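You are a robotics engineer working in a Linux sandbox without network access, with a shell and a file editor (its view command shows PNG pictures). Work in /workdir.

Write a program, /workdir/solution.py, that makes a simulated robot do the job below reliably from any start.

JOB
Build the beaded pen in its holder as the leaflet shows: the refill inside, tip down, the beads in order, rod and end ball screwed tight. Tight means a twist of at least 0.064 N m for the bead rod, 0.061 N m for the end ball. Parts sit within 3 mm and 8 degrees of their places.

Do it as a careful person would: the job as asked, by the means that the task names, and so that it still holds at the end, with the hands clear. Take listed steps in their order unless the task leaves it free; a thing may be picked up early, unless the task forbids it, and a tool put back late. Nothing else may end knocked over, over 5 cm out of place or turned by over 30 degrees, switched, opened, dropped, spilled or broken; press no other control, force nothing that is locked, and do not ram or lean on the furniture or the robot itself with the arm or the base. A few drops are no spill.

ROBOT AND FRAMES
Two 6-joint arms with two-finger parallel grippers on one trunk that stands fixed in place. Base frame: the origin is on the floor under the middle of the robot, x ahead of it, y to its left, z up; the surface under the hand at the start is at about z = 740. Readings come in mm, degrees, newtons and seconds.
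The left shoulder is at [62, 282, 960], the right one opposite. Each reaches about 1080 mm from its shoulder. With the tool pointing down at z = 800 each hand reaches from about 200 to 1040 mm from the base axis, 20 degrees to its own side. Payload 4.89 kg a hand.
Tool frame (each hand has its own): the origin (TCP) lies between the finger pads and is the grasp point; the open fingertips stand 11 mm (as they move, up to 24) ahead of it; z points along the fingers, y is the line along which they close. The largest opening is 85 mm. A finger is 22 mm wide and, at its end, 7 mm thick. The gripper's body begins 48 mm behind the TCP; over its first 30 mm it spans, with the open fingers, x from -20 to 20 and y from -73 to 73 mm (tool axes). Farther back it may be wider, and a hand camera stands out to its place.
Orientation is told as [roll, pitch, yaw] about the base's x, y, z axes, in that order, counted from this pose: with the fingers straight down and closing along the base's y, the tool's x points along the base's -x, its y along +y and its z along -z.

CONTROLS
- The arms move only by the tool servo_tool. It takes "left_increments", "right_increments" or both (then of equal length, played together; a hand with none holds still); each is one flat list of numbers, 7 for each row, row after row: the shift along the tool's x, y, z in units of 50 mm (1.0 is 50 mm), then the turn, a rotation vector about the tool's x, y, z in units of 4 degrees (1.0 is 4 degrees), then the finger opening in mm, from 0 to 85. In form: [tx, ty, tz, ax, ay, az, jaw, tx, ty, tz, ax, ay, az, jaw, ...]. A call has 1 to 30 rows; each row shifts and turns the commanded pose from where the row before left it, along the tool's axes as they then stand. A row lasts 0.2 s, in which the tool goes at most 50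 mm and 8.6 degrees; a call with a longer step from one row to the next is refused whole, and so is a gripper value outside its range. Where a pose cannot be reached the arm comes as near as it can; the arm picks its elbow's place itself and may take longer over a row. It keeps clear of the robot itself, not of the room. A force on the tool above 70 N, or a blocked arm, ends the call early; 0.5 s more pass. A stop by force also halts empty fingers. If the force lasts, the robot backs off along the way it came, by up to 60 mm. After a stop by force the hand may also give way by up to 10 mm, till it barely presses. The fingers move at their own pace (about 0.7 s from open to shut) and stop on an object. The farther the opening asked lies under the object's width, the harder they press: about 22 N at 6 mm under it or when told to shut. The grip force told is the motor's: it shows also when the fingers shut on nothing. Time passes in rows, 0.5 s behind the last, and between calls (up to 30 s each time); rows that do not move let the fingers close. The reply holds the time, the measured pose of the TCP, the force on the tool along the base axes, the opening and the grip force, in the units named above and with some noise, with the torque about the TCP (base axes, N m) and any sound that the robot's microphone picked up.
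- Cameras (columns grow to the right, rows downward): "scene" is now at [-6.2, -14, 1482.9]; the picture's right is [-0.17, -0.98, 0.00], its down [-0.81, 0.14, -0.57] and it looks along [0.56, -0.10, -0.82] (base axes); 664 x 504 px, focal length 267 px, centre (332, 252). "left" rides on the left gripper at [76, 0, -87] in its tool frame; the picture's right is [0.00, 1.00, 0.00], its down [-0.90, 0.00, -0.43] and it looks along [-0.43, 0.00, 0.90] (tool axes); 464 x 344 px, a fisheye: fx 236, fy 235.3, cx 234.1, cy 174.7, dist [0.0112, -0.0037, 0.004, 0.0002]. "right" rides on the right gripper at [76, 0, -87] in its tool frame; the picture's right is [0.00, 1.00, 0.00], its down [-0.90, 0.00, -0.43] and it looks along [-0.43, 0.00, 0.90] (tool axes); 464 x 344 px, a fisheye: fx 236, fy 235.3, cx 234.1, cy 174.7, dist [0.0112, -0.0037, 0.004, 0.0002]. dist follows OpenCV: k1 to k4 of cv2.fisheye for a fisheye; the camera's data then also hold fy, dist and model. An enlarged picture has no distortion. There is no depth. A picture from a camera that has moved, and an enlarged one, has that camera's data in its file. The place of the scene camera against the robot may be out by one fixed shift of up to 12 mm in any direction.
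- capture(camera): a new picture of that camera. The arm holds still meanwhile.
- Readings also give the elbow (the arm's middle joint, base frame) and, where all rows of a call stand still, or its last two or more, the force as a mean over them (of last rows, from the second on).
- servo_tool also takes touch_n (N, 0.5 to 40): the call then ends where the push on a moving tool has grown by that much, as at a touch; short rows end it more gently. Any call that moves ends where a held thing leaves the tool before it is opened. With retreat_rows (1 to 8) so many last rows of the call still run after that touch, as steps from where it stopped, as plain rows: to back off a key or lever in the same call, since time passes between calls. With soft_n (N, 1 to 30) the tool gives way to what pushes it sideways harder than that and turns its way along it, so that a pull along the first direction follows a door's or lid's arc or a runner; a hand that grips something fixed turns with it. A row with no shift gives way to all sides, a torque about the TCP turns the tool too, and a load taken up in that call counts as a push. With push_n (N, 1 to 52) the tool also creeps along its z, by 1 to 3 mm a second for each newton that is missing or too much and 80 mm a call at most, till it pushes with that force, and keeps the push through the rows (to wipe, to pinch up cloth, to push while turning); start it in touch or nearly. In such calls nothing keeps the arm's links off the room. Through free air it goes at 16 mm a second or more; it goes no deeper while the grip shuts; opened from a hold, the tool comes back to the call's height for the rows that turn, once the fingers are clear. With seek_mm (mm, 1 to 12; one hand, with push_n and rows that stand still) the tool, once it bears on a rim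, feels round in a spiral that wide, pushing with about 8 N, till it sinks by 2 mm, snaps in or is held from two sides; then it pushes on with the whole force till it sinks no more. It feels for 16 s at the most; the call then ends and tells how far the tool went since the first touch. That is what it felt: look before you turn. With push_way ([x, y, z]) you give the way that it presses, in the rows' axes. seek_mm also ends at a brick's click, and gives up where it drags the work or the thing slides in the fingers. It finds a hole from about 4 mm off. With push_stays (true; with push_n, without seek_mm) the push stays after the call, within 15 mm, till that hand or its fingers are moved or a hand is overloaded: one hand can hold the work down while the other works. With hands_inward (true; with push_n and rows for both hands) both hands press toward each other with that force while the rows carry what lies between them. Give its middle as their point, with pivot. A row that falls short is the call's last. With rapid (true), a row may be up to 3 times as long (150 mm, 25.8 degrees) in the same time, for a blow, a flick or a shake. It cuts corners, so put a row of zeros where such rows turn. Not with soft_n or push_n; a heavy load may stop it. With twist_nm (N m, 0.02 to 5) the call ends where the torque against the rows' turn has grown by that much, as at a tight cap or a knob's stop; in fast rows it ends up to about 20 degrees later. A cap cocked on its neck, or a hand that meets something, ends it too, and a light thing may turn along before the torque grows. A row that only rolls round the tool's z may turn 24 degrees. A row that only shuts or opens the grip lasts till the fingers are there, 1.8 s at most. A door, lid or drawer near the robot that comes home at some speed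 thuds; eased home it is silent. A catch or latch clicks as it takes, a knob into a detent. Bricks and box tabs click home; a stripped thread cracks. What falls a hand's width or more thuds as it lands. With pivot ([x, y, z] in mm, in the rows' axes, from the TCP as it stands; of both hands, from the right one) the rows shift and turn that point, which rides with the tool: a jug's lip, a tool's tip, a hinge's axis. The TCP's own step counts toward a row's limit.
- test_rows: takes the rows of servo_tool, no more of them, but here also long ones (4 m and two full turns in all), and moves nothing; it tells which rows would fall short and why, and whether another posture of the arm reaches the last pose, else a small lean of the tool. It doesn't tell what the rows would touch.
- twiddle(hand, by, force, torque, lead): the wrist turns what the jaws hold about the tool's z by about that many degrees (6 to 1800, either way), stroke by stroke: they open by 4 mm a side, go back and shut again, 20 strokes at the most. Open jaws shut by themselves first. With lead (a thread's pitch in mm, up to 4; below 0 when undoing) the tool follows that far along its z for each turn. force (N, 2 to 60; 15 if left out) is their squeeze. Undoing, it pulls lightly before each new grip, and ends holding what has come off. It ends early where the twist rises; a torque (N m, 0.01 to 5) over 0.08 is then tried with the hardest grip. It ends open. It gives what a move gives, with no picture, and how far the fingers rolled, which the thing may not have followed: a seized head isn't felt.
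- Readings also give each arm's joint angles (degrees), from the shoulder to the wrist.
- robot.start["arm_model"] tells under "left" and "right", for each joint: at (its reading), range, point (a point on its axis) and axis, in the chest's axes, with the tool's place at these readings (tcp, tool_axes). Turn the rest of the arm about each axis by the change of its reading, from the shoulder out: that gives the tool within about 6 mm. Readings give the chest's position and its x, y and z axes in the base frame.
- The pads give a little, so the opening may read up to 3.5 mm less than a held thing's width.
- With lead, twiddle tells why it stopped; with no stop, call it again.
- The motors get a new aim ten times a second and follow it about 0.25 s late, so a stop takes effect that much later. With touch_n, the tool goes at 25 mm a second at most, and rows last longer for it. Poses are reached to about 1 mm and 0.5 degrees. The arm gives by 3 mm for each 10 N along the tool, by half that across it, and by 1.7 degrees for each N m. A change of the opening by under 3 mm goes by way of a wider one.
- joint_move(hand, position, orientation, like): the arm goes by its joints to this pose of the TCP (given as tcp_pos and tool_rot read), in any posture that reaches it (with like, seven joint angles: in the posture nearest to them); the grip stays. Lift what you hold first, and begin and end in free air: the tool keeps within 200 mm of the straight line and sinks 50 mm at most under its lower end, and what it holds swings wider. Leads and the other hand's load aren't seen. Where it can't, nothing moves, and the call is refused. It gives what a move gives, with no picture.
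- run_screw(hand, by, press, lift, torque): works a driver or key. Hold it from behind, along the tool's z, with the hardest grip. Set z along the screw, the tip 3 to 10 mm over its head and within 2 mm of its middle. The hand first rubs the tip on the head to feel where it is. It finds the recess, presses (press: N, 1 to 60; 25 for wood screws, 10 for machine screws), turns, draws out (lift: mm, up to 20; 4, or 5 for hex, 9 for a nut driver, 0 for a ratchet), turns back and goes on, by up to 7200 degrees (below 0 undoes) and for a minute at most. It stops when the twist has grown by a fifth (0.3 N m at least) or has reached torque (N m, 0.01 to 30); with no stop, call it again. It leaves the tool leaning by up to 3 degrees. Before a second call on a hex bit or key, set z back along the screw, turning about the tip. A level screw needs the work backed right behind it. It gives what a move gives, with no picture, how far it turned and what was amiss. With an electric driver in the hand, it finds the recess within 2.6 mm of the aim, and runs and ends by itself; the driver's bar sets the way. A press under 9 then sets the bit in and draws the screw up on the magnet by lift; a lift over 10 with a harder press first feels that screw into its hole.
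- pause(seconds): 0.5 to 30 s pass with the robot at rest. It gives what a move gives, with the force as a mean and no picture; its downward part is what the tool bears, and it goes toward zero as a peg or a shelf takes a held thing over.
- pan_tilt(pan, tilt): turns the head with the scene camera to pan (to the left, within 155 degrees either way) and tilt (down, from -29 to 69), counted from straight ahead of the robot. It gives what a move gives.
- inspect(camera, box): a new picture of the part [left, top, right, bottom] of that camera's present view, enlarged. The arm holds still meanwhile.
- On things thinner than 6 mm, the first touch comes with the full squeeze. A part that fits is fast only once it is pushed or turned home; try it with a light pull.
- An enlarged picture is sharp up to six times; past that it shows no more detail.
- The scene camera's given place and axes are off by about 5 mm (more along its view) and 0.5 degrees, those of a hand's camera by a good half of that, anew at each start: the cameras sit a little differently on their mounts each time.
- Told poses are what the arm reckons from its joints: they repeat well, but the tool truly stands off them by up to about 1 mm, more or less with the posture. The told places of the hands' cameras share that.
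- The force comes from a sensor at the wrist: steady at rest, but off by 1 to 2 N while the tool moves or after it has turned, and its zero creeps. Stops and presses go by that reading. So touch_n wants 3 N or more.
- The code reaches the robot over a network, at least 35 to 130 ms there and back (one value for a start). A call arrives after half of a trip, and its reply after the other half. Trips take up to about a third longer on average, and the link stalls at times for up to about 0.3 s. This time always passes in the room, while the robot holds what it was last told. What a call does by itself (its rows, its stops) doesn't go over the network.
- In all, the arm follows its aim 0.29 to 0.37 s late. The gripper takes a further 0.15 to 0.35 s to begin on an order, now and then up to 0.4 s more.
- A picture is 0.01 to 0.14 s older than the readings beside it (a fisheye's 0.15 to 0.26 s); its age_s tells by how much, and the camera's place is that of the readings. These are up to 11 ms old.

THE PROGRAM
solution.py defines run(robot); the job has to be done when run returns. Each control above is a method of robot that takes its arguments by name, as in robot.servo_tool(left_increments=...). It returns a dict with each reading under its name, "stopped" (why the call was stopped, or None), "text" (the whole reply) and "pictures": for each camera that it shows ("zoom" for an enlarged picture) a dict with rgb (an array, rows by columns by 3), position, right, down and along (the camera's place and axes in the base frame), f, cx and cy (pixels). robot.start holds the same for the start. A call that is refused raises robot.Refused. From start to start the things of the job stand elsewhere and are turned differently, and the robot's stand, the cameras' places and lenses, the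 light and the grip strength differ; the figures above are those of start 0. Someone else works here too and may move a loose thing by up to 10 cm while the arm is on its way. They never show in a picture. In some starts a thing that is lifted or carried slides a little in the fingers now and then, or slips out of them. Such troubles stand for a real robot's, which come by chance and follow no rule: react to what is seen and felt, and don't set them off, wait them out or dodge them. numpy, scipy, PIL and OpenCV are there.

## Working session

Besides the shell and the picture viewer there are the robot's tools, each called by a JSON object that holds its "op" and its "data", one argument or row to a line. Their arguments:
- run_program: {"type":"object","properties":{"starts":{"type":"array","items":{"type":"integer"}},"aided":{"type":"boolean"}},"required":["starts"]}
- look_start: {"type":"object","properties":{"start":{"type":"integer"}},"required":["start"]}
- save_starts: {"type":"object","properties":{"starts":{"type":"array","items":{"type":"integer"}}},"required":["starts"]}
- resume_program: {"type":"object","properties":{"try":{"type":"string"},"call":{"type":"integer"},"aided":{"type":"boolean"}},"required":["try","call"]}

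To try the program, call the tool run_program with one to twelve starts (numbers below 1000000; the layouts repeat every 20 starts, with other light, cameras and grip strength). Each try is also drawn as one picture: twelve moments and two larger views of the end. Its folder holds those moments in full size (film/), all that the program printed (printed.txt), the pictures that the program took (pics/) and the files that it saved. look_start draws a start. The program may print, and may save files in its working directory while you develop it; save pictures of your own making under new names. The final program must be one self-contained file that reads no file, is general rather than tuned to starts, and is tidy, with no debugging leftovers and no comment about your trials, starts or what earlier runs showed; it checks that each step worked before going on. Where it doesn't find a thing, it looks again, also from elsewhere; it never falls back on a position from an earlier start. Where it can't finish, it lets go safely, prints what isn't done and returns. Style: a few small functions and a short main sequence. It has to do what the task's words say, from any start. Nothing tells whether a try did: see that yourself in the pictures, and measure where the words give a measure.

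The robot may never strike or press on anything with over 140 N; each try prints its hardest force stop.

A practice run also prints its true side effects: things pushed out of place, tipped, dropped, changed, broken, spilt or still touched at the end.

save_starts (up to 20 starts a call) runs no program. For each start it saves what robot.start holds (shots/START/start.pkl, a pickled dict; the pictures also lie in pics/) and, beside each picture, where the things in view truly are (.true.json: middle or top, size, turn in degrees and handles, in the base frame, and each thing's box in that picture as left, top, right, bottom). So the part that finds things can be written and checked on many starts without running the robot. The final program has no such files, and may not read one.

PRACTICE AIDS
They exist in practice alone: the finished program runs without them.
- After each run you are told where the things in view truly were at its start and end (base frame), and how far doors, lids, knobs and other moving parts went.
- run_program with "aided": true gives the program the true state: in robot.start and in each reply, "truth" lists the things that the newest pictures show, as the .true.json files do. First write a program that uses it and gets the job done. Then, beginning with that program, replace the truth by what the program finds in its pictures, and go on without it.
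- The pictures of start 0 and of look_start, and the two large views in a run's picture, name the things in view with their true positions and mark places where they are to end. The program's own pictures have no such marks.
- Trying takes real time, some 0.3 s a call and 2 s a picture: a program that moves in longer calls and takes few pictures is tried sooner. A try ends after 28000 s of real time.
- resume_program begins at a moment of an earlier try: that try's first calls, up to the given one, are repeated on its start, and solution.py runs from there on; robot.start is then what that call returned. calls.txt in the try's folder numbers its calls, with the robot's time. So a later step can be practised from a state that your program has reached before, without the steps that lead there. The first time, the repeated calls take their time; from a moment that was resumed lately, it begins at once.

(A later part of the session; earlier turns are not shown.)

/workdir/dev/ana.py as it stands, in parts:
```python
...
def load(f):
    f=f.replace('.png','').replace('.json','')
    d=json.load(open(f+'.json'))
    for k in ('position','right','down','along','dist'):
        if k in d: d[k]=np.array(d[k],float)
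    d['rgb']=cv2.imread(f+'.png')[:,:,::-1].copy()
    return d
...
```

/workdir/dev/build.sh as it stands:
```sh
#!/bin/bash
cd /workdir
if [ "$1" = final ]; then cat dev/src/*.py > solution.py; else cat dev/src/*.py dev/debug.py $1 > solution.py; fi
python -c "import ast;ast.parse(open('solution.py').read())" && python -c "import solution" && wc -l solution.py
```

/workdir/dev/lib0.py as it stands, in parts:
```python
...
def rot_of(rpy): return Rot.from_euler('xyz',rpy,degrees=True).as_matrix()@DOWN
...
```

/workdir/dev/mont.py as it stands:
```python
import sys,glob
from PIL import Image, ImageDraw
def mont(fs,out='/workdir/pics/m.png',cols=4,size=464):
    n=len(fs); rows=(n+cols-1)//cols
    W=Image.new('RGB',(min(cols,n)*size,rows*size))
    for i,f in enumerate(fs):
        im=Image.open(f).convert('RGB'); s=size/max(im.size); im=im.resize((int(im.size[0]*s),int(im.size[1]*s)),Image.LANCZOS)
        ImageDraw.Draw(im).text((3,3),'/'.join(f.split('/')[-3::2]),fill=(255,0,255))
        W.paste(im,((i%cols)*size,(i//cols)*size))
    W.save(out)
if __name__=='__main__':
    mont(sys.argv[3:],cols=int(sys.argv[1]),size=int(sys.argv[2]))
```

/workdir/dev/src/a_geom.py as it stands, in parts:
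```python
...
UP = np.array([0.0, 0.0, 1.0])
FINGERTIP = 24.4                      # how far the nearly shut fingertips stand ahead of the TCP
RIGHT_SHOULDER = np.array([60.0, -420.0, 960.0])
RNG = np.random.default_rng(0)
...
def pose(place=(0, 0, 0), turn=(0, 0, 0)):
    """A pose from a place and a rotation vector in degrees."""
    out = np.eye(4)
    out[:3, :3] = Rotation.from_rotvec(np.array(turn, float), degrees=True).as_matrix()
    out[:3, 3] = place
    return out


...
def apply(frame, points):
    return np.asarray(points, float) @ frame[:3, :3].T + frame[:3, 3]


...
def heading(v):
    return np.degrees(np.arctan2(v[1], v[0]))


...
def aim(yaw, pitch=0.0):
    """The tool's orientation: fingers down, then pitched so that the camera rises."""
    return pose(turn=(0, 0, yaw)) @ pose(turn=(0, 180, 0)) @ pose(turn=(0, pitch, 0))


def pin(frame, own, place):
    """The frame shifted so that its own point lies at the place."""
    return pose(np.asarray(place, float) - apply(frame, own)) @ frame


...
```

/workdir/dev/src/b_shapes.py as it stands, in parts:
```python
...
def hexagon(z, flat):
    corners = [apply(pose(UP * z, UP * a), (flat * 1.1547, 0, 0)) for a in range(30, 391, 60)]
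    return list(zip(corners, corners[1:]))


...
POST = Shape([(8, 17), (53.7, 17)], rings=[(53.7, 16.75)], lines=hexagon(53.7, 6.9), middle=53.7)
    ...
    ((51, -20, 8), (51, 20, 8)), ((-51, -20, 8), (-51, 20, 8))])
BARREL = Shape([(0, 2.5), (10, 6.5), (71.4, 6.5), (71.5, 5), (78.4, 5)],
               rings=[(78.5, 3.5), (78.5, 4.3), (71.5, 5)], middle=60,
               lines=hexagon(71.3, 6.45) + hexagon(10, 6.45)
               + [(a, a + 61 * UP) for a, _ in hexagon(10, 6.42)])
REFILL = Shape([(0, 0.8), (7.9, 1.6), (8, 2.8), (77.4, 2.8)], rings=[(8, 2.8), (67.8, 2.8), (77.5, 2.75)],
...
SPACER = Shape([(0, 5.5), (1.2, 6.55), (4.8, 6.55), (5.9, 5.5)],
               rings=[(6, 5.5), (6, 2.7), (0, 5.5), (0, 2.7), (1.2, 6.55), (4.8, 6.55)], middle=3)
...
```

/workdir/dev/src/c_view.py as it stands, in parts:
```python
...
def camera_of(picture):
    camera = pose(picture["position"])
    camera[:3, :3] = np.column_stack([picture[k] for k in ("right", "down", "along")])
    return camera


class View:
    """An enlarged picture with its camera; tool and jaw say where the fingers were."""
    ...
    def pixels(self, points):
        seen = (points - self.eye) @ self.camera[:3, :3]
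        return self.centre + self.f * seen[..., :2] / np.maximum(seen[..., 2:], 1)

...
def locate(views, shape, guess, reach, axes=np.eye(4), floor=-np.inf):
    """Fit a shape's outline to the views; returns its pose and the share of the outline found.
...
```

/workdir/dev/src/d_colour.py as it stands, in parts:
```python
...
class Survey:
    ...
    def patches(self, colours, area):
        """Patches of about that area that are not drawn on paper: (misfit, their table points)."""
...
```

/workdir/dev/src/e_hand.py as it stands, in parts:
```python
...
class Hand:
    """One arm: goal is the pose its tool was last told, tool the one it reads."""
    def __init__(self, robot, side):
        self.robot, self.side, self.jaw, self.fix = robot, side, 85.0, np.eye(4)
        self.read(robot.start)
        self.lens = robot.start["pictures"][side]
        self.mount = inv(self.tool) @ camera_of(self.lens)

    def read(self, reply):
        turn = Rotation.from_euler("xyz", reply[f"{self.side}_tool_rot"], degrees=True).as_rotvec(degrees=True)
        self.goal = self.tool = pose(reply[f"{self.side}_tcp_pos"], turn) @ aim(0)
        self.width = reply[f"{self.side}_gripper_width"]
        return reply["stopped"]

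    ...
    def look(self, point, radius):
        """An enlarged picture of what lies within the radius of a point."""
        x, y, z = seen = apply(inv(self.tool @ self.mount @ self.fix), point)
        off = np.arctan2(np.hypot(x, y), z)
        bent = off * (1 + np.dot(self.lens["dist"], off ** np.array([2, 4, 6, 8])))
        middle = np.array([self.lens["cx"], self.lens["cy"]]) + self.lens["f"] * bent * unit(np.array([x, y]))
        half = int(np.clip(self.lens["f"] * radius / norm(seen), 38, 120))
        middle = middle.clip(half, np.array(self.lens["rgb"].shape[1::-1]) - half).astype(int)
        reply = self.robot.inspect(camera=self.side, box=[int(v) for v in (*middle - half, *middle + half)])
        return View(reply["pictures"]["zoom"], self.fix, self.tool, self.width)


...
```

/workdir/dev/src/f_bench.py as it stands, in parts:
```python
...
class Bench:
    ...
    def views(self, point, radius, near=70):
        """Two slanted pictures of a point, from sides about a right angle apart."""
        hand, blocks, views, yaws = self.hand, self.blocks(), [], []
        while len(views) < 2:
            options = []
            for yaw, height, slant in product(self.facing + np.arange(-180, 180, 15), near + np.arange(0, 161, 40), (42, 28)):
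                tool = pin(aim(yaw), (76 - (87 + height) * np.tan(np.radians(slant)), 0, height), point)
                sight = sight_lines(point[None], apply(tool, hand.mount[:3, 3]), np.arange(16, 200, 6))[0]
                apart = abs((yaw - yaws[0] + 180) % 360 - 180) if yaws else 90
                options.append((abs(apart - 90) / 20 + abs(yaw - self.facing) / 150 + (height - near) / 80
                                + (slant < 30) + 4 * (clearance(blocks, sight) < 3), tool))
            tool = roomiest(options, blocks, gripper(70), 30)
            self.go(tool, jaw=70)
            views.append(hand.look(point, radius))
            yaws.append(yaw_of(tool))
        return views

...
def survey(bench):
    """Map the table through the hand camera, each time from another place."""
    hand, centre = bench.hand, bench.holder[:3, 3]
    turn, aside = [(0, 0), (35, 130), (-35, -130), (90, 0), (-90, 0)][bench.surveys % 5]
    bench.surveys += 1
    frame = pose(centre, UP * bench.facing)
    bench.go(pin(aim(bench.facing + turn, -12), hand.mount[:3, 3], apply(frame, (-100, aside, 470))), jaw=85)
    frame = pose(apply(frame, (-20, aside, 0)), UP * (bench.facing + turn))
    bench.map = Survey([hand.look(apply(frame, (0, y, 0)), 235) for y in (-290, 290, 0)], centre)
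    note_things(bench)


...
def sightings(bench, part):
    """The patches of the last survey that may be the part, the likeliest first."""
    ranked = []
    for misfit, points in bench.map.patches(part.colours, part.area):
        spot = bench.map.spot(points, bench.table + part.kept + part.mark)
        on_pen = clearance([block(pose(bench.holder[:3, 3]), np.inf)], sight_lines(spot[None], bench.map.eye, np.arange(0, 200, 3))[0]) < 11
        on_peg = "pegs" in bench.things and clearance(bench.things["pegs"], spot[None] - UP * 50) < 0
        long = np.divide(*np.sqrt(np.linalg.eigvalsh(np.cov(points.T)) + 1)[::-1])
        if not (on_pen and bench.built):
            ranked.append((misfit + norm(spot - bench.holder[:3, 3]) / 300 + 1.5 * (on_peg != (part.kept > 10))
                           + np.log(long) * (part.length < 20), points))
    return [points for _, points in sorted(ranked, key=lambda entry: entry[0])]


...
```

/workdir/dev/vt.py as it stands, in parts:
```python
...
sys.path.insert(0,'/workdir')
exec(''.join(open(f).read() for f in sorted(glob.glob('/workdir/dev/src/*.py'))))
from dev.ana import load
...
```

View /workdir/pics/m.png

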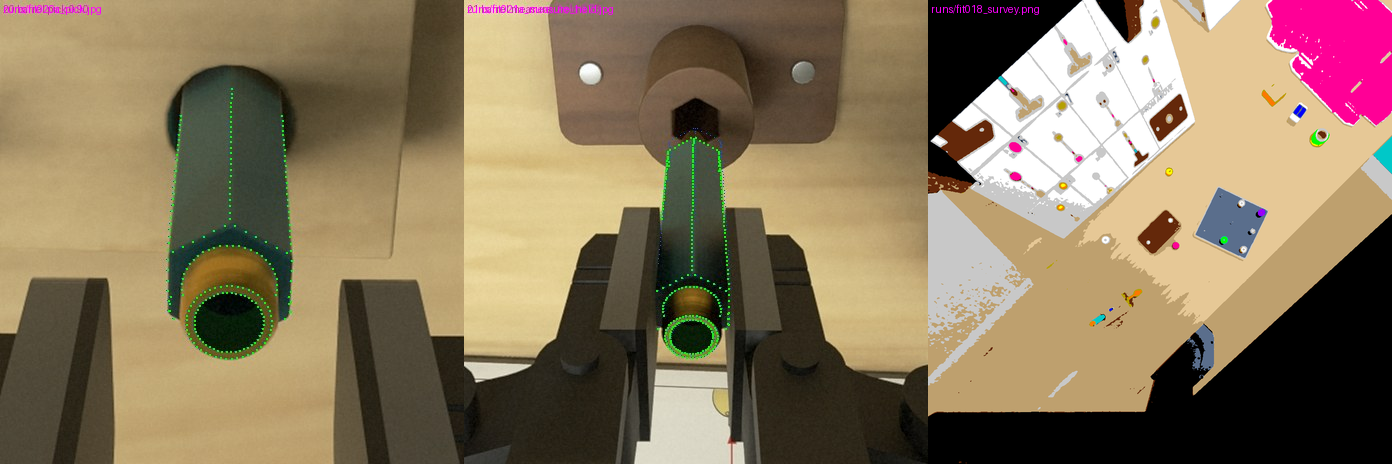

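```bash
cd /workdir; ls runs/012_start0/pics | grep png | tr '\n' ' '; cat > dev/t6.py <<'E'
from dev.vt import *
import pickle,gzip
st,n,FIX,MOUNT,lens,mp=pickle.load(gzip.open('runs/012_start0/state027.pkl.gz'))
def V(f,jaw=85):
    p=load('runs/'+f+'_zoom'); v=View(p,FIX); v.tool=v.told@inv(MOUNT); v.jaw=jaw; return v
v=V('012_start0/pics/040',13.2)
held=pin(pose(turn=(0,180,0))@pose(turn=(0,0,30)),UP*60,(0,0,17.3))
for z in (10,12,13,14,15,16,18):
    S=replace(BARREL,lines=hexagon(71.3,6.45)+hexagon(z,6.45)+[(a,a+(71-z)*UP) for a,_ in hexagon(z,6.42)],body=[(0,2.5),(z,6.5),(71.4,6.5),(71.5,5),(78.4,5)])
    f,m=locate([v],S,v.tool@held,(1,.6,1,2,6,2),axes=v.tool);h=inv(v.tool)@f;print(z,m.round(2),apply(h,UP*60).round(2),np.degrees(h[:2,2]).round(1))
E
python -m dev.t6; python - <<'E'
from PIL import Image
import glob
fs=sorted(glob.glob('/workdir/runs/012_start0/pics/02[3-6]_zoom.png'))
W=Image.new('RGB',(1392,464))
for i,f in enumerate(fs[-3:]): W.paste(Image.open(f),(i*464,0))
W.save('/workdir/pics/m.png')
E
```

```text
000_left.png 000_right.png 000_scene.png 003_zoom.png 004_zoom.png 005_zoom.png 006_zoom.png 009_zoom.png 011_zoom.png 013_zoom.png 016_zoom.png 018_zoom.png 021_zoom.png 023_zoom.png 026_zoom.png 030_zoom.png 031_zoom.png 032_zoom.png 035_zoom.png 038_zoom.png 041_zoom.png 048_zoom.png 053_zoom.png 058_zoom.png 063_zoom.png 068_zoom.png 073_zoom.png 078_zoom.png 083_zoom.png Traceback (most recent call last):
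  File "<frozen runpy>", line 203, in _run_module_as_main
  File "<frozen runpy>", line 88, in _run_code
  File "/workdir/dev/t6.py", line 6, in <module>
    v=V('012_start0/pics/040',13.2)
  File "/workdir/dev/t6.py", line 5, in V
    p=load('runs/'+f+'_zoom'); v=View(p,FIX); v.tool=v.told@inv(MOUNT); v.jaw=jaw; return v
  File "/workdir/dev/ana.py", line 5, in load
    d=json.load(open(f+'.json'))
                ~~~~^^^^^^^^^^^
FileNotFoundError: [Errno 2] No such file or directory: 'runs/012_start0/pics/040_zoom.json'
```

View /workdir/pics/m.png

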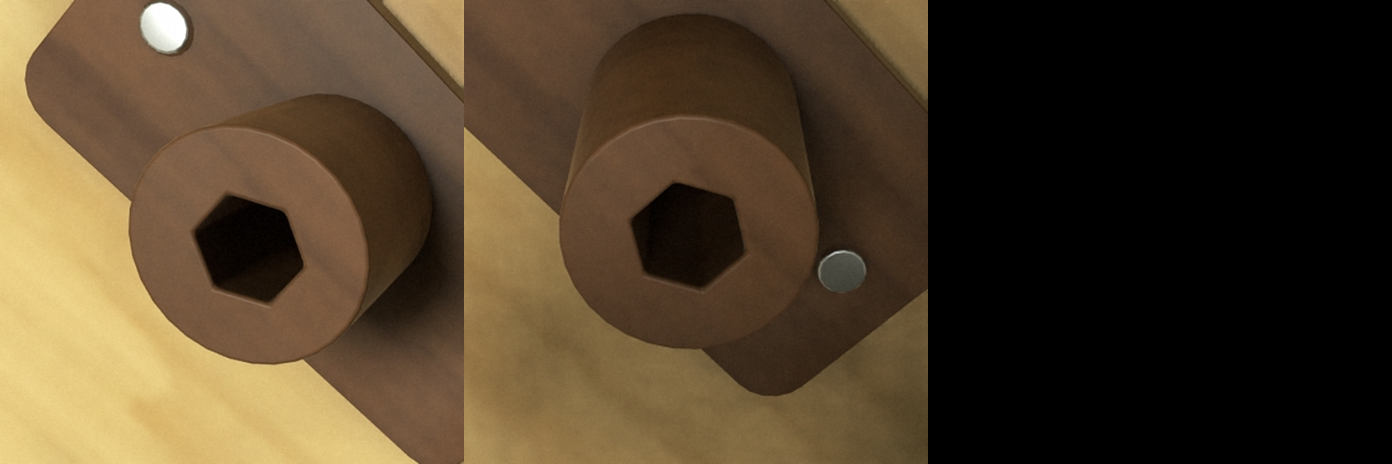

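```bash
cd /workdir; sed -i "s#pics/040#pics/048#" dev/t6.py; python -m dev.t6; python dev/mont.py 3 464 runs/012_start0/pics/03[0-2]_zoom.png
```

```text
10 0.73 [-0.63 -0.68 16.97] [ 2.8 -0. ]
12 0.72 [-0.49 -0.67 17.08] [ 2.1 -0. ]
13 0.73 [-0.38 -0.68 17.1 ] [ 1.6 -0. ]
14 0.72 [-0.31 -0.67 17.15] [ 1.3 -0. ]
15 0.71 [-0.31 -0.67 17.33] [ 0.8 -0. ]
16 0.72 [-0.16 -0.66 17.28] [ 0.5 -0. ]
18 0.74 [ 0.03 -0.67 17.4 ] [-0.4 -0.1]
```

View /workdir/pics/m.png

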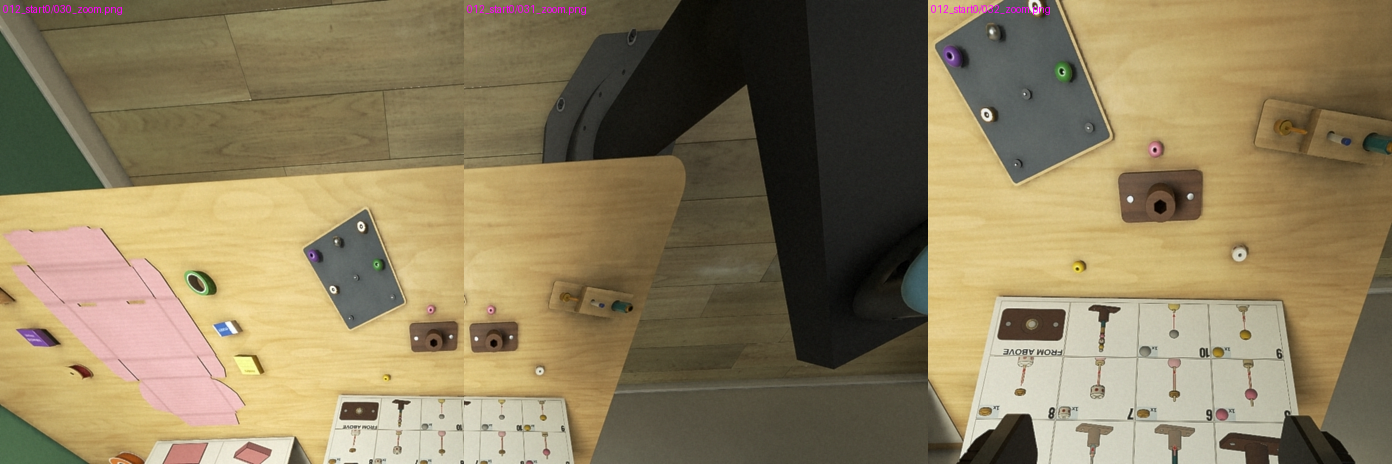

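```bash
cd /workdir; cat > dev/t7.py <<'E'
from dev.vt import *
import pickle,gzip
np.set_printoptions(precision=2,suppress=True)
st,n,FIX,MOUNT,lens,mp=pickle.load(gzip.open('runs/012_start0/state027.pkl.gz'))
print(MOUNT.round(3))
top=UP*53.7;post=pose((599.6,4.7,740),(0,0,14.5))
def obs(vs):
    seen=[]
    for view in vs:
        frame, match = locate([view], POST, post, (8, 8, 0, 0, 0, 8))
        frame, match = locate([view], POST, frame, (3, 3, 4, 0, 0, 3))
        seen.append((view,view.pixels(apply(frame,top)),heading(frame[:3,0])))
    return seen
def fit(seen,w=1):
    def misses(x):
        for view,_,_ in seen: view.camera=view.told@pose(x[3:6],x[6:])
        return np.r_[np.ravel([v.pixels(x[:3])-p for v,p,_ in seen]),w*x[3:6]/3,w*x[6:]/.5,w*(x[2]-793.7)]
    r=least_squares(misses,np.r_[apply(post,top),np.zeros(6)],loss='soft_l1');print(r.x,'tool',MOUNT[:3,:3]@r.x[3:6]);print(r.fun[:-7]);print('sd',np.sqrt(np.diag(inv(r.jac.T@r.jac))))
    for view,_,_ in seen: view.camera=view.told
    return pose(r.x[3:6],r.x[6:])
A=obs([View(load(f'runs/012_start0/pics/{k:03d}_zoom')) for k in (11,13,16,18,21,23,26)])
log=pickle.load(open('runs/006_start0/calib.pkl','rb'))
B=obs([View(p) for p,_ in log])
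for p,(t,R) in log: print((R.T@(np.array([600.1,6.07,793.7])-t)).round(), Rotation.from_matrix(R@np.diag([-1,1,-1])).as_euler('xyz',degrees=True).round(),end=' | ')
def V(f,FIX,jaw=85):
    p=load('runs/'+f+'_zoom'); v=View(p,FIX); v.tool=v.told@inv(MOUNT); v.jaw=jaw; return v
for S in (A,B,A+B):
    F=fit(S);v=V('012_start0/pics/048',F,13.2);z=17
    held=pin(pose(turn=(0,180,0))@pose(turn=(0,0,30)),UP*60,(0,0,17.3))
    S=replace(BARREL,lines=hexagon(71.3,6.45)+hexagon(z,6.45)+[(a,a+(71-z)*UP) for a,_ in hexagon(z,6.42)],body=[(0,2.5),(z,6.5),(71.4,6.5),(71.5,5),(78.4,5)])
    f,m=locate([v],S,v.tool@held,(1,1.6,1,2,6,2),axes=v.tool);h=inv(v.tool)@f;print('held',m.round(2),apply(h,UP*60).round(2),np.degrees(h[:2,2]).round(1))
E
python -m dev.t7
```

```text
[[ -0.    -0.9   -0.43  77.  ]
 [  1.    -0.     0.    -0.5 ]
 [ -0.    -0.43   0.9  -86.  ]
 [  0.     0.     0.     1.  ]]
[-4.  2. 51.] [0. 0. 0.] | [-1.  5. 51.] [  0.   0. -45.] | [ 2.  4. 51.] [  0.   0. -90.] | [-4.  2. 51.] [ 0. -0.  0.] | [-5. -2. 51.] [-0. -0. 45.] | [-2. -4. 51.] [ 0. -0. 90.] | [-4. -1. 25.] [ 0.  0. 45.] | [-4. -1. 91.] [ 0.  0. 45.] | [56. -1. 40.] [ 0.  0. 45.] | [-5. 24. 50.] [ 0.  0. 45.] | [ -5. -27.  51.] [ 0.  0. 45.] | [-4. -1. 49.] [-0. 20. 45.] | [-4. -1. 52.] [ -0. -20.  45.] | [-4. -1. 61.] [-20.   0.  45.] | [-4. -1. 60.] [20. -0. 45.] | [-4.  2. 51.] [-0. -0. -0.] | [600.28   6.09 794.38   0.45   1.85  -0.07  -0.04  -0.01  -0.28] tool [-1.64  0.45 -0.86]
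[ 0.07 -0.27 -0.06 -1.01  0.22  0.66 -0.33 -0.04 -0.05  0.4  -0.44 -0.18
  0.62  0.26]
sd [0.11 0.13 0.39 0.55 0.52 0.49 0.15 0.16 0.09]
held 0.73 [-0.08 -0.68 17.37] [ 0. -0.]
[600.12   6.04 793.59   0.28   1.96   0.66   0.13   0.09  -0.34] tool [-2.05  0.28 -0.26]
[ 0.47 -0.84 -0.17  0.03  0.46 -0.27  0.52  1.37 -1.64 -0.41  0.74  0.25
  0.28  0.4   0.53 -0.38  0.16 -0.02 -0.31 -0.36  0.12  0.56 -1.13 -1.18
 -0.38  0.57  1.24  0.68 -0.29  0.85 -2.99 -2.08]
sd [0.05 0.06 0.25 0.35 0.43 0.34 0.15 0.13 0.11]
held 0.72 [ 0.13 -0.61 17.79] [ 0.  -0.1]
[600.14   6.08 793.8    0.43   1.95   0.55   0.09   0.03  -0.35] tool [-1.99  0.43 -0.35]
[-0.07  0.26 -1.11 -1.53 -0.45  1.66 -0.03 -0.06 -0.21 -0.8   0.15 -0.73
  0.9   0.66  0.69 -0.81  0.12 -0.16  0.61 -0.66  0.74  1.4  -1.65 -0.28
  0.47  0.33  0.03  0.78  0.81 -0.52 -0.08  0.08 -0.22 -0.16  0.07  0.62
 -1.16 -1.61 -0.38  1.13  0.68  0.69  0.39  0.86 -2.78 -2.05]
sd [0.05 0.06 0.23 0.2  0.26 0.27 0.08 0.07 0.06]
held 0.72 [ 0.05 -0.57 17.71] [ 0.  -0.1]
```

```bash
cd /workdir; python - <<'E'
import pickle,numpy as np
log=pickle.load(open('runs/006_start0/calib.pkl','rb'))
for p,(t,R) in log[:16:2]: print((R.T@(p['position']-t)).round(2),(R.T@p['along']).round(3))
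from dev.lib0 import *
for s in range(6):
    st=pickle.load(open(f'shots/{s}/start.pkl','rb'));R=rot_of(st['right_tool_rot']);p=st['pictures']['right']
    print(s,(R.T@(p['position']-st['right_tcp_pos'])).round(2),(R.T@p['along']).round(3))
E
```

```text
[ 77.   -0.5 -85.8] [-0.433  0.     0.902]
[ 75.9   -0.54 -85.8 ] [-0.43   0.001  0.903]
[ 77.07   0.29 -85.93] [-0.431 -0.     0.902]
[ 7.715e+01 -5.000e-02 -8.610e+01] [-0.432 -0.001  0.902]
[ 77.22   0.3  -86.4 ] [-0.432 -0.001  0.902]
[ 77.15   0.09 -86.  ] [-0.431 -0.001  0.902]
[ 77.19   0.23 -86.18] [-0.431 -0.001  0.902]
[ 77.03   0.21 -86.21] [-0.432 -0.002  0.902]
0 [ 77.   -0.5 -86. ] [-0.433  0.     0.901]
1 [ 75.65   0.33 -86.17] [-0.43   0.     0.903]
2 [ 77.05  -0.15 -86.27] [-0.432  0.     0.902]
3 [ 76.5  -0.6 -86.1] [-0.431 -0.     0.902]
4 [ 76.15   0.23 -86.23] [-0.429  0.     0.903]
5 [ 76.    0.4 -86.3] [-0.43   0.     0.903]
```

```bash
cd /workdir
python - <<'E'
def sub(f,*pairs):
    p='/workdir/dev/src/'+f;s=open(p).read()
    for a,b in zip(pairs[::2],pairs[1::2]):
        assert s.count(a)==1,(f,a,s.count(a));s=s.replace(a,b)
    open(p,'w').write(s)
open('/workdir/dev/ed.py','w').write('''def sub(f,*pairs):
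    p='/workdir/dev/src/'+f if '/' not in f else '/workdir/'+f;s=open(p).read()
    for a,b in zip(pairs[::2],pairs[1::2]):
        assert s.count(a)==1,(f,a,s.count(a));s=s.replace(a,b)
    open(p,'w').write(s)
def between(f,a,b,new):
    p='/workdir/dev/src/'+f;s=open(p).read();i=s.index(a);j=s.index(b,i+1) if b else len(s)
    open(p,'w').write(s[:i]+new+s[j:])
''')
sub('b_shapes.py','(10, 6.5), (71.4','(17, 6.5), (71.4','hexagon(10, 6.45)','hexagon(17, 6.45)','a + 61 * UP) for a, _ in hexagon(10, 6.42)','a + 54 * UP) for a, _ in hexagon(17, 6.42)')
sub('a_geom.py','RIGHT_SHOULDER =','LENS = np.array([76.4, 0.0, -86.4])   # the hand camera\'s place in the tool frame\nRIGHT_SHOULDER =')
sub('e_hand.py','''        self.read(robot.start)
        self.lens = robot.start["pictures"][side]
        self.mount = inv(self.tool) @ camera_of(self.lens)
''','''        self.offset = np.zeros(3)         # from the tool's readings to where its camera puts it
        self.read(robot.start)
        self.lens = robot.start["pictures"][side]
        self.mount = pin(inv(self.tool) @ camera_of(self.lens), (0, 0, 0), LENS)
''','pose(reply[f"{self.side}_tcp_pos"], turn)','pose(self.offset + reply[f"{self.side}_tcp_pos"], turn)',
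'''        return View(reply["pictures"]["zoom"], self.fix, self.tool, self.width)''',
'''        picture = reply["pictures"]["zoom"]
        change = picture["position"] - apply(self.tool, LENS)
        self.offset, self.tool, self.goal = self.offset + change, pose(change) @ self.tool, pose(change) @ self.goal
        return View(picture, self.fix, self.tool, self.width)''')
sub('f_bench.py','''aim(bench.facing + turn, -12), hand.mount[:3, 3], apply(frame, (-100, aside, 470))''','''aim(bench.facing + turn, 6), LENS, apply(frame, (-70, aside, 470))''',
'apply(frame, (-20, aside, 0))','apply(frame, (-40, aside, 0))','(0, y, 0)), 235) for y in (-290, 290, 0)','(0, y, 0)), 200) for y in (-330, 330, 0)',
'apply(tool, hand.mount[:3, 3])','apply(tool, LENS)',
'''    for misfit, points in bench.map.patches(part.colours, part.area):''','''    shiny = ("gold", "brass", "yellow", "wood", "shade", "white", "grey")
    for misfit, points in bench.map.patches(part.colours, part.area) + bench.map.patches(shiny, 130) * (part.shape is SPACER):''')
E
dev/build.sh
```

```text
975 solution.py
```

{"op": "run_program", "data": {
  "starts": [0]
}}

```text
start 0: the program ran to its end; ended at 144 s after 89 calls; force stops 0; side effects: none; picture: runs/013_start0/film.png
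truly, at the start (base frame, mm): pen barrel middle [405.0, 130.0, 785.0], turned -55.0 degrees; ink refill middle [432.0, 93.0, 785.0], turned -55.0 degrees; pink bead middle [567.0, -33.0, 747.0], turned 28.0 degrees; gold spacer middle [557.0, -190.0, 757.0], turned -26.0 degrees; dotted bead middle [579.0, 131.0, 748.0], turned 146.0 degrees; gold spacer middle [664.0, -185.0, 757.0], turned -26.0 degrees; yellow bead middle [742.0, -17.0, 747.0], turned -17.0 degrees; bead rod middle [458.0, 54.0, 790.0], turned -55.0 degrees; end ball middle [600.0, -210.0, 760.0], turned -26.0 degrees; purple bead middle [642.0, -230.0, 761.0], turned -26.0 degrees; green bead middle [579.0, -145.0, 761.0], turned -26.0 degrees; beaded pen leaflet middle [794.0, 142.0, 873.0], turned -48.0 degrees; bead board middle [621.0, -165.0, 749.0], turned -26.0 degrees; green tape middle [823.0, -372.0, 749.0], turned -155.0 degrees; pen parts rack middle [431.0, 93.0, 758.0], turned -55.0 degrees; eraser middle [876.0, -319.0, 748.0], turned -37.0 degrees
truly, at the end (base frame, mm): pen barrel middle [600.0, 6.0, 787.0], turned -45.0 degrees; ink refill middle [601.0, 6.0, 800.0], turned -65.0 degrees; pink bead middle [567.0, -33.0, 747.0], turned 28.0 degrees; gold spacer middle [557.0, -190.0, 757.0], turned -26.0 degrees; dotted bead middle [579.0, 131.0, 748.0], turned 146.0 degrees; gold spacer middle [664.0, -185.0, 757.0], turned -26.0 degrees; yellow bead middle [742.0, -17.0, 747.0], turned -17.0 degrees; bead rod middle [458.0, 54.0, 790.0], turned -55.0 degrees; end ball middle [600.0, -210.0, 760.0], turned -26.0 degrees; club box left back ear middle [995.0, -329.0, 741.0], turned to 0.0 degrees (shut 90.0, open 0.0); notepad middle [929.0, -266.0, 748.0], turned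 -49.0 degrees; club box left side middle [939.0, -384.0, 741.0], turned to 0.0 degrees (shut 90.0, open 0.0); eraser middle [876.0, -319.0, 748.0], turned -37.0 degrees; club box left lid wing middle [1057.0, -282.0, 741.0], turned to 0.0 degrees (shut 90.0, open 0.0); club box back wall middle [1076.0, -409.0, 741.0], turned to -0.0 degrees (shut 90.0, open 0.0); club box left front ear middle [881.0, -442.0, 741.0], turned to -0.0 degrees (shut 90.0, open 0.0)
truly, parts that move: club box left side turns from 90 (shut) to 0 (open) degrees: 0 at the start, 0 to 0 on the way, 0 at the end; club box left front ear turns from 90 (shut) to 0 (open) degrees: -0 at the start, -0 to -0 on the way, -0 at the end; club box left back ear turns from 90 (shut) to 0 (open) degrees: 0 at the start, 0 to 0 on the way, 0 at the end; club box left lid wing turns from 90 (shut) to 0 (open) degrees: 0 at the start, 0 to 0 on the way, 0 at the end; club box back wall turns from 90 (shut) to 0 (open) degrees: -0 at the start, -0 to -0 on the way, -0 at the end
8.1 ] yaw 36 tilt 0 w 13.2 held [ 0.24  0.   17.  ] [ 0.01 -0.   -1.  ] foot [-156.23  169.79   51.  ]
[36] insert barrel
    fit21 measure_held m=0.82 at [600.73   6.1  867.75] tilt 1.6 d [ 0.37 -0.14  0.21] [ 0.   1.4 -0.1]
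    ! 41 stopped in row 3 (right hand): the force on the tool changed by as much as was asked; the commanded pose now lies on the row's line, as far along as the tool got [] [599.9    6.72 828.55] F [0.4, -0.1, -0.4] w 13.2
    tool [599.9    6.72 828.55] yaw 45 tilt 1 w 13.2 held [ 0.61 -0.14 17.21] [-0.01 -0.   -1.  ] foot [ 0.18  0.26 11.22]
[42] check barrel
    fit22 measure_pen m=0.90 at [600.25   6.4  826.79] tilt 0.0 d [0.26 0.19 0.29] [ 0.  0. -0.]
    fit23 measure_pen m=0.89 at [600.3    6.42 826.77] tilt 0.3 d [ 0.05  0.02 -0.02] [-0.  0. -0.]
    fit24 check m=0.92 at [600.2    6.47 808.35] tilt 0.6 d [-0.01  0.12 -0.02] [ 0.7  0.1 -0. ]
    tint barrel True [-0.6   0.19] [-0.47  0.11]
    pen [600.3    6.42 826.77] z0 0.27
[48] add refill
    fit25 examine m=0.79 at [432.74  93.74 818.59] tilt 1.7 d [ 1.42 -0.96 -0.51] [ 0.4  1.6 -0. ]
    tint refill True [-0.19  0.71] [-0.14  0.61]
[54] pick refill
    fit26 pick m=0.90 at [432.76  93.32 811.6 ] tilt 1.7 d [ 0.22 -0.47  0.  ] [0. 0. 0.]
    tool [432.56  93.12 873.5 ] yaw 45 tilt 0 w 5.6 held [-0.26  0.   16.71] [-0.02 -0.02 -1.  ] foot [-140.97  127.95   49.87]
[59] insert refill
    fit27 measure_held m=0.70 at [601.58   6.38 904.79] tilt 1.4 d [-0.84 -0.41  1.12] [ 0.7  1.  -0.2]
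    tool [598.54   6.37 853.69] yaw 42 tilt 2 w 5.6 held [-1.11 -0.41 17.83] [-0.04 -0.01 -1.  ] foot [-0.22  0.54 29.54]
[65] check refill
    fit28 measure_pen m=0.77 at [599.7    6.26 826.66] tilt 0.4 d [-0.61 -0.16 -0.11] [-0.  0. -0.]
    fit29 measure_pen m=0.76 at [599.62   6.23 826.68] tilt 0.3 d [-0.08 -0.02  0.02] [-0. -0.  0.]
    fit30 check m=0.00 at [599.7    6.23 814.28] tilt 0.4 d [0. 0. 0.] [ 0.  0. -0.]
    tint refill False [ 0.23 -0.95] [ 0.27 -0.84]
    pen [599.62   6.23 826.68] z0 0.18
[71] add bead rod
    fit31 examine m=0.15 at [ 908.12 -247.4   760.87] tilt 2.7 d [ 3.34 -5.49  0.76] [-2.6  0.7  0. ]
[77] survey bead rod
    survey 32 wood [ 0.12 -0.41  5.33]
    fit33 examine m=0.14 at [ 906.68 -248.79  760.57] tilt 2.9 d [ 3.6  -7.98  0.46] [-2.2 -1.8  0. ]
  TROUBLE in add: the arm did not reach its goal
Not done: bead rod, pink bead, first spacer, dotted bead, second spacer, yellow bead, end ball - the arm did not reach its goal
END built 2 calls 89 time 143.7
```

```bash
cd /workdir; python dev/mont.py 3 560 runs/013_start0/fit021a* runs/013_start0/fit027a* runs/013_start0/fit030a* runs/013_start0/fit030b* runs/013_start0/fit018_survey.png runs/013_start0/fit032_survey.png; head -24 runs/013_start0/printed.txt | tail -7 | cut -c1-200
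```

```text
    fit17 calibrate m=0.99 at [598.97   6.83 748.1 ] tilt 0.0 d [-1.02  0.62  0.  ] [0.  0.  3.2]
    holder [600.     6.21 740.1 ] 14.9 fix [-0.22  2.59  0.81] [ 0.29  0.29 -0.49] facing 41.99999999999999
[22] survey 
    survey 18 wood [ 0.11 -0.4   5.19]
[27] add barrel
    fit19 examine m=0.80 at [404.61 130.36 796.9 ] tilt 0.9 d [-2.06  2.94 -0.2 ] [ 0.8 -0.4  6.2]
    tint barrel True [-0.54  0.2 ] [-0.45  0.12]
```

View /workdir/pics/m.png

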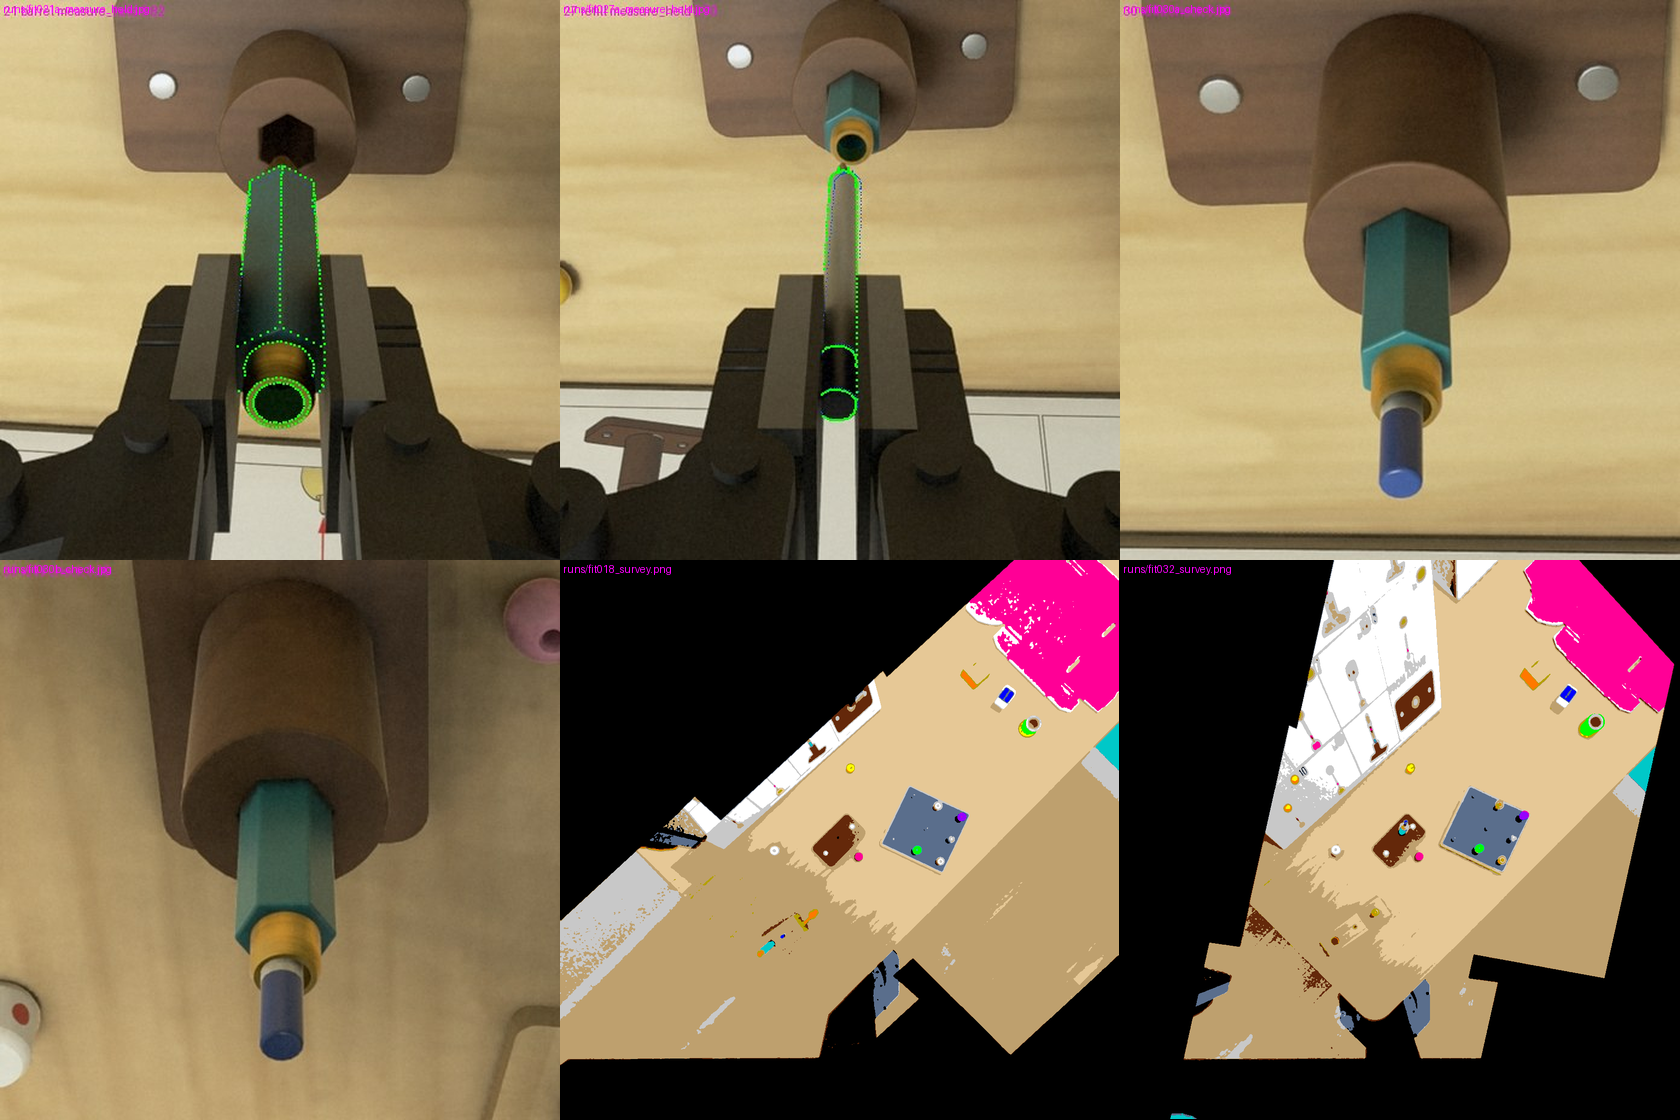

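```bash
cd /workdir; python - <<'E'
from PIL import Image
im=Image.open('runs/010_start13/pics/006_zoom.png');a=im.crop((230,40,520,260)).resize((1160,880),Image.LANCZOS);a.save('pics/m.png')
E
ls runs/003_start0/pics runs/005_start1/pics runs/002_start1/pics | grep png | tr '\n' ' '; python dev/mont.py 3 640 $(ls runs/003_start0/pics/*zoom.png | head -6); cp pics/m.png pics/m2.png
```

```text
000_left.png 000_right.png 000_scene.png 000_left.png 000_right.png 000_scene.png 001_zoom.png 002_zoom.png 003_zoom.png 004_zoom.png 005_zoom.png 006_zoom.png 000_left.png 000_right.png 000_scene.png 006_scene.png 
```

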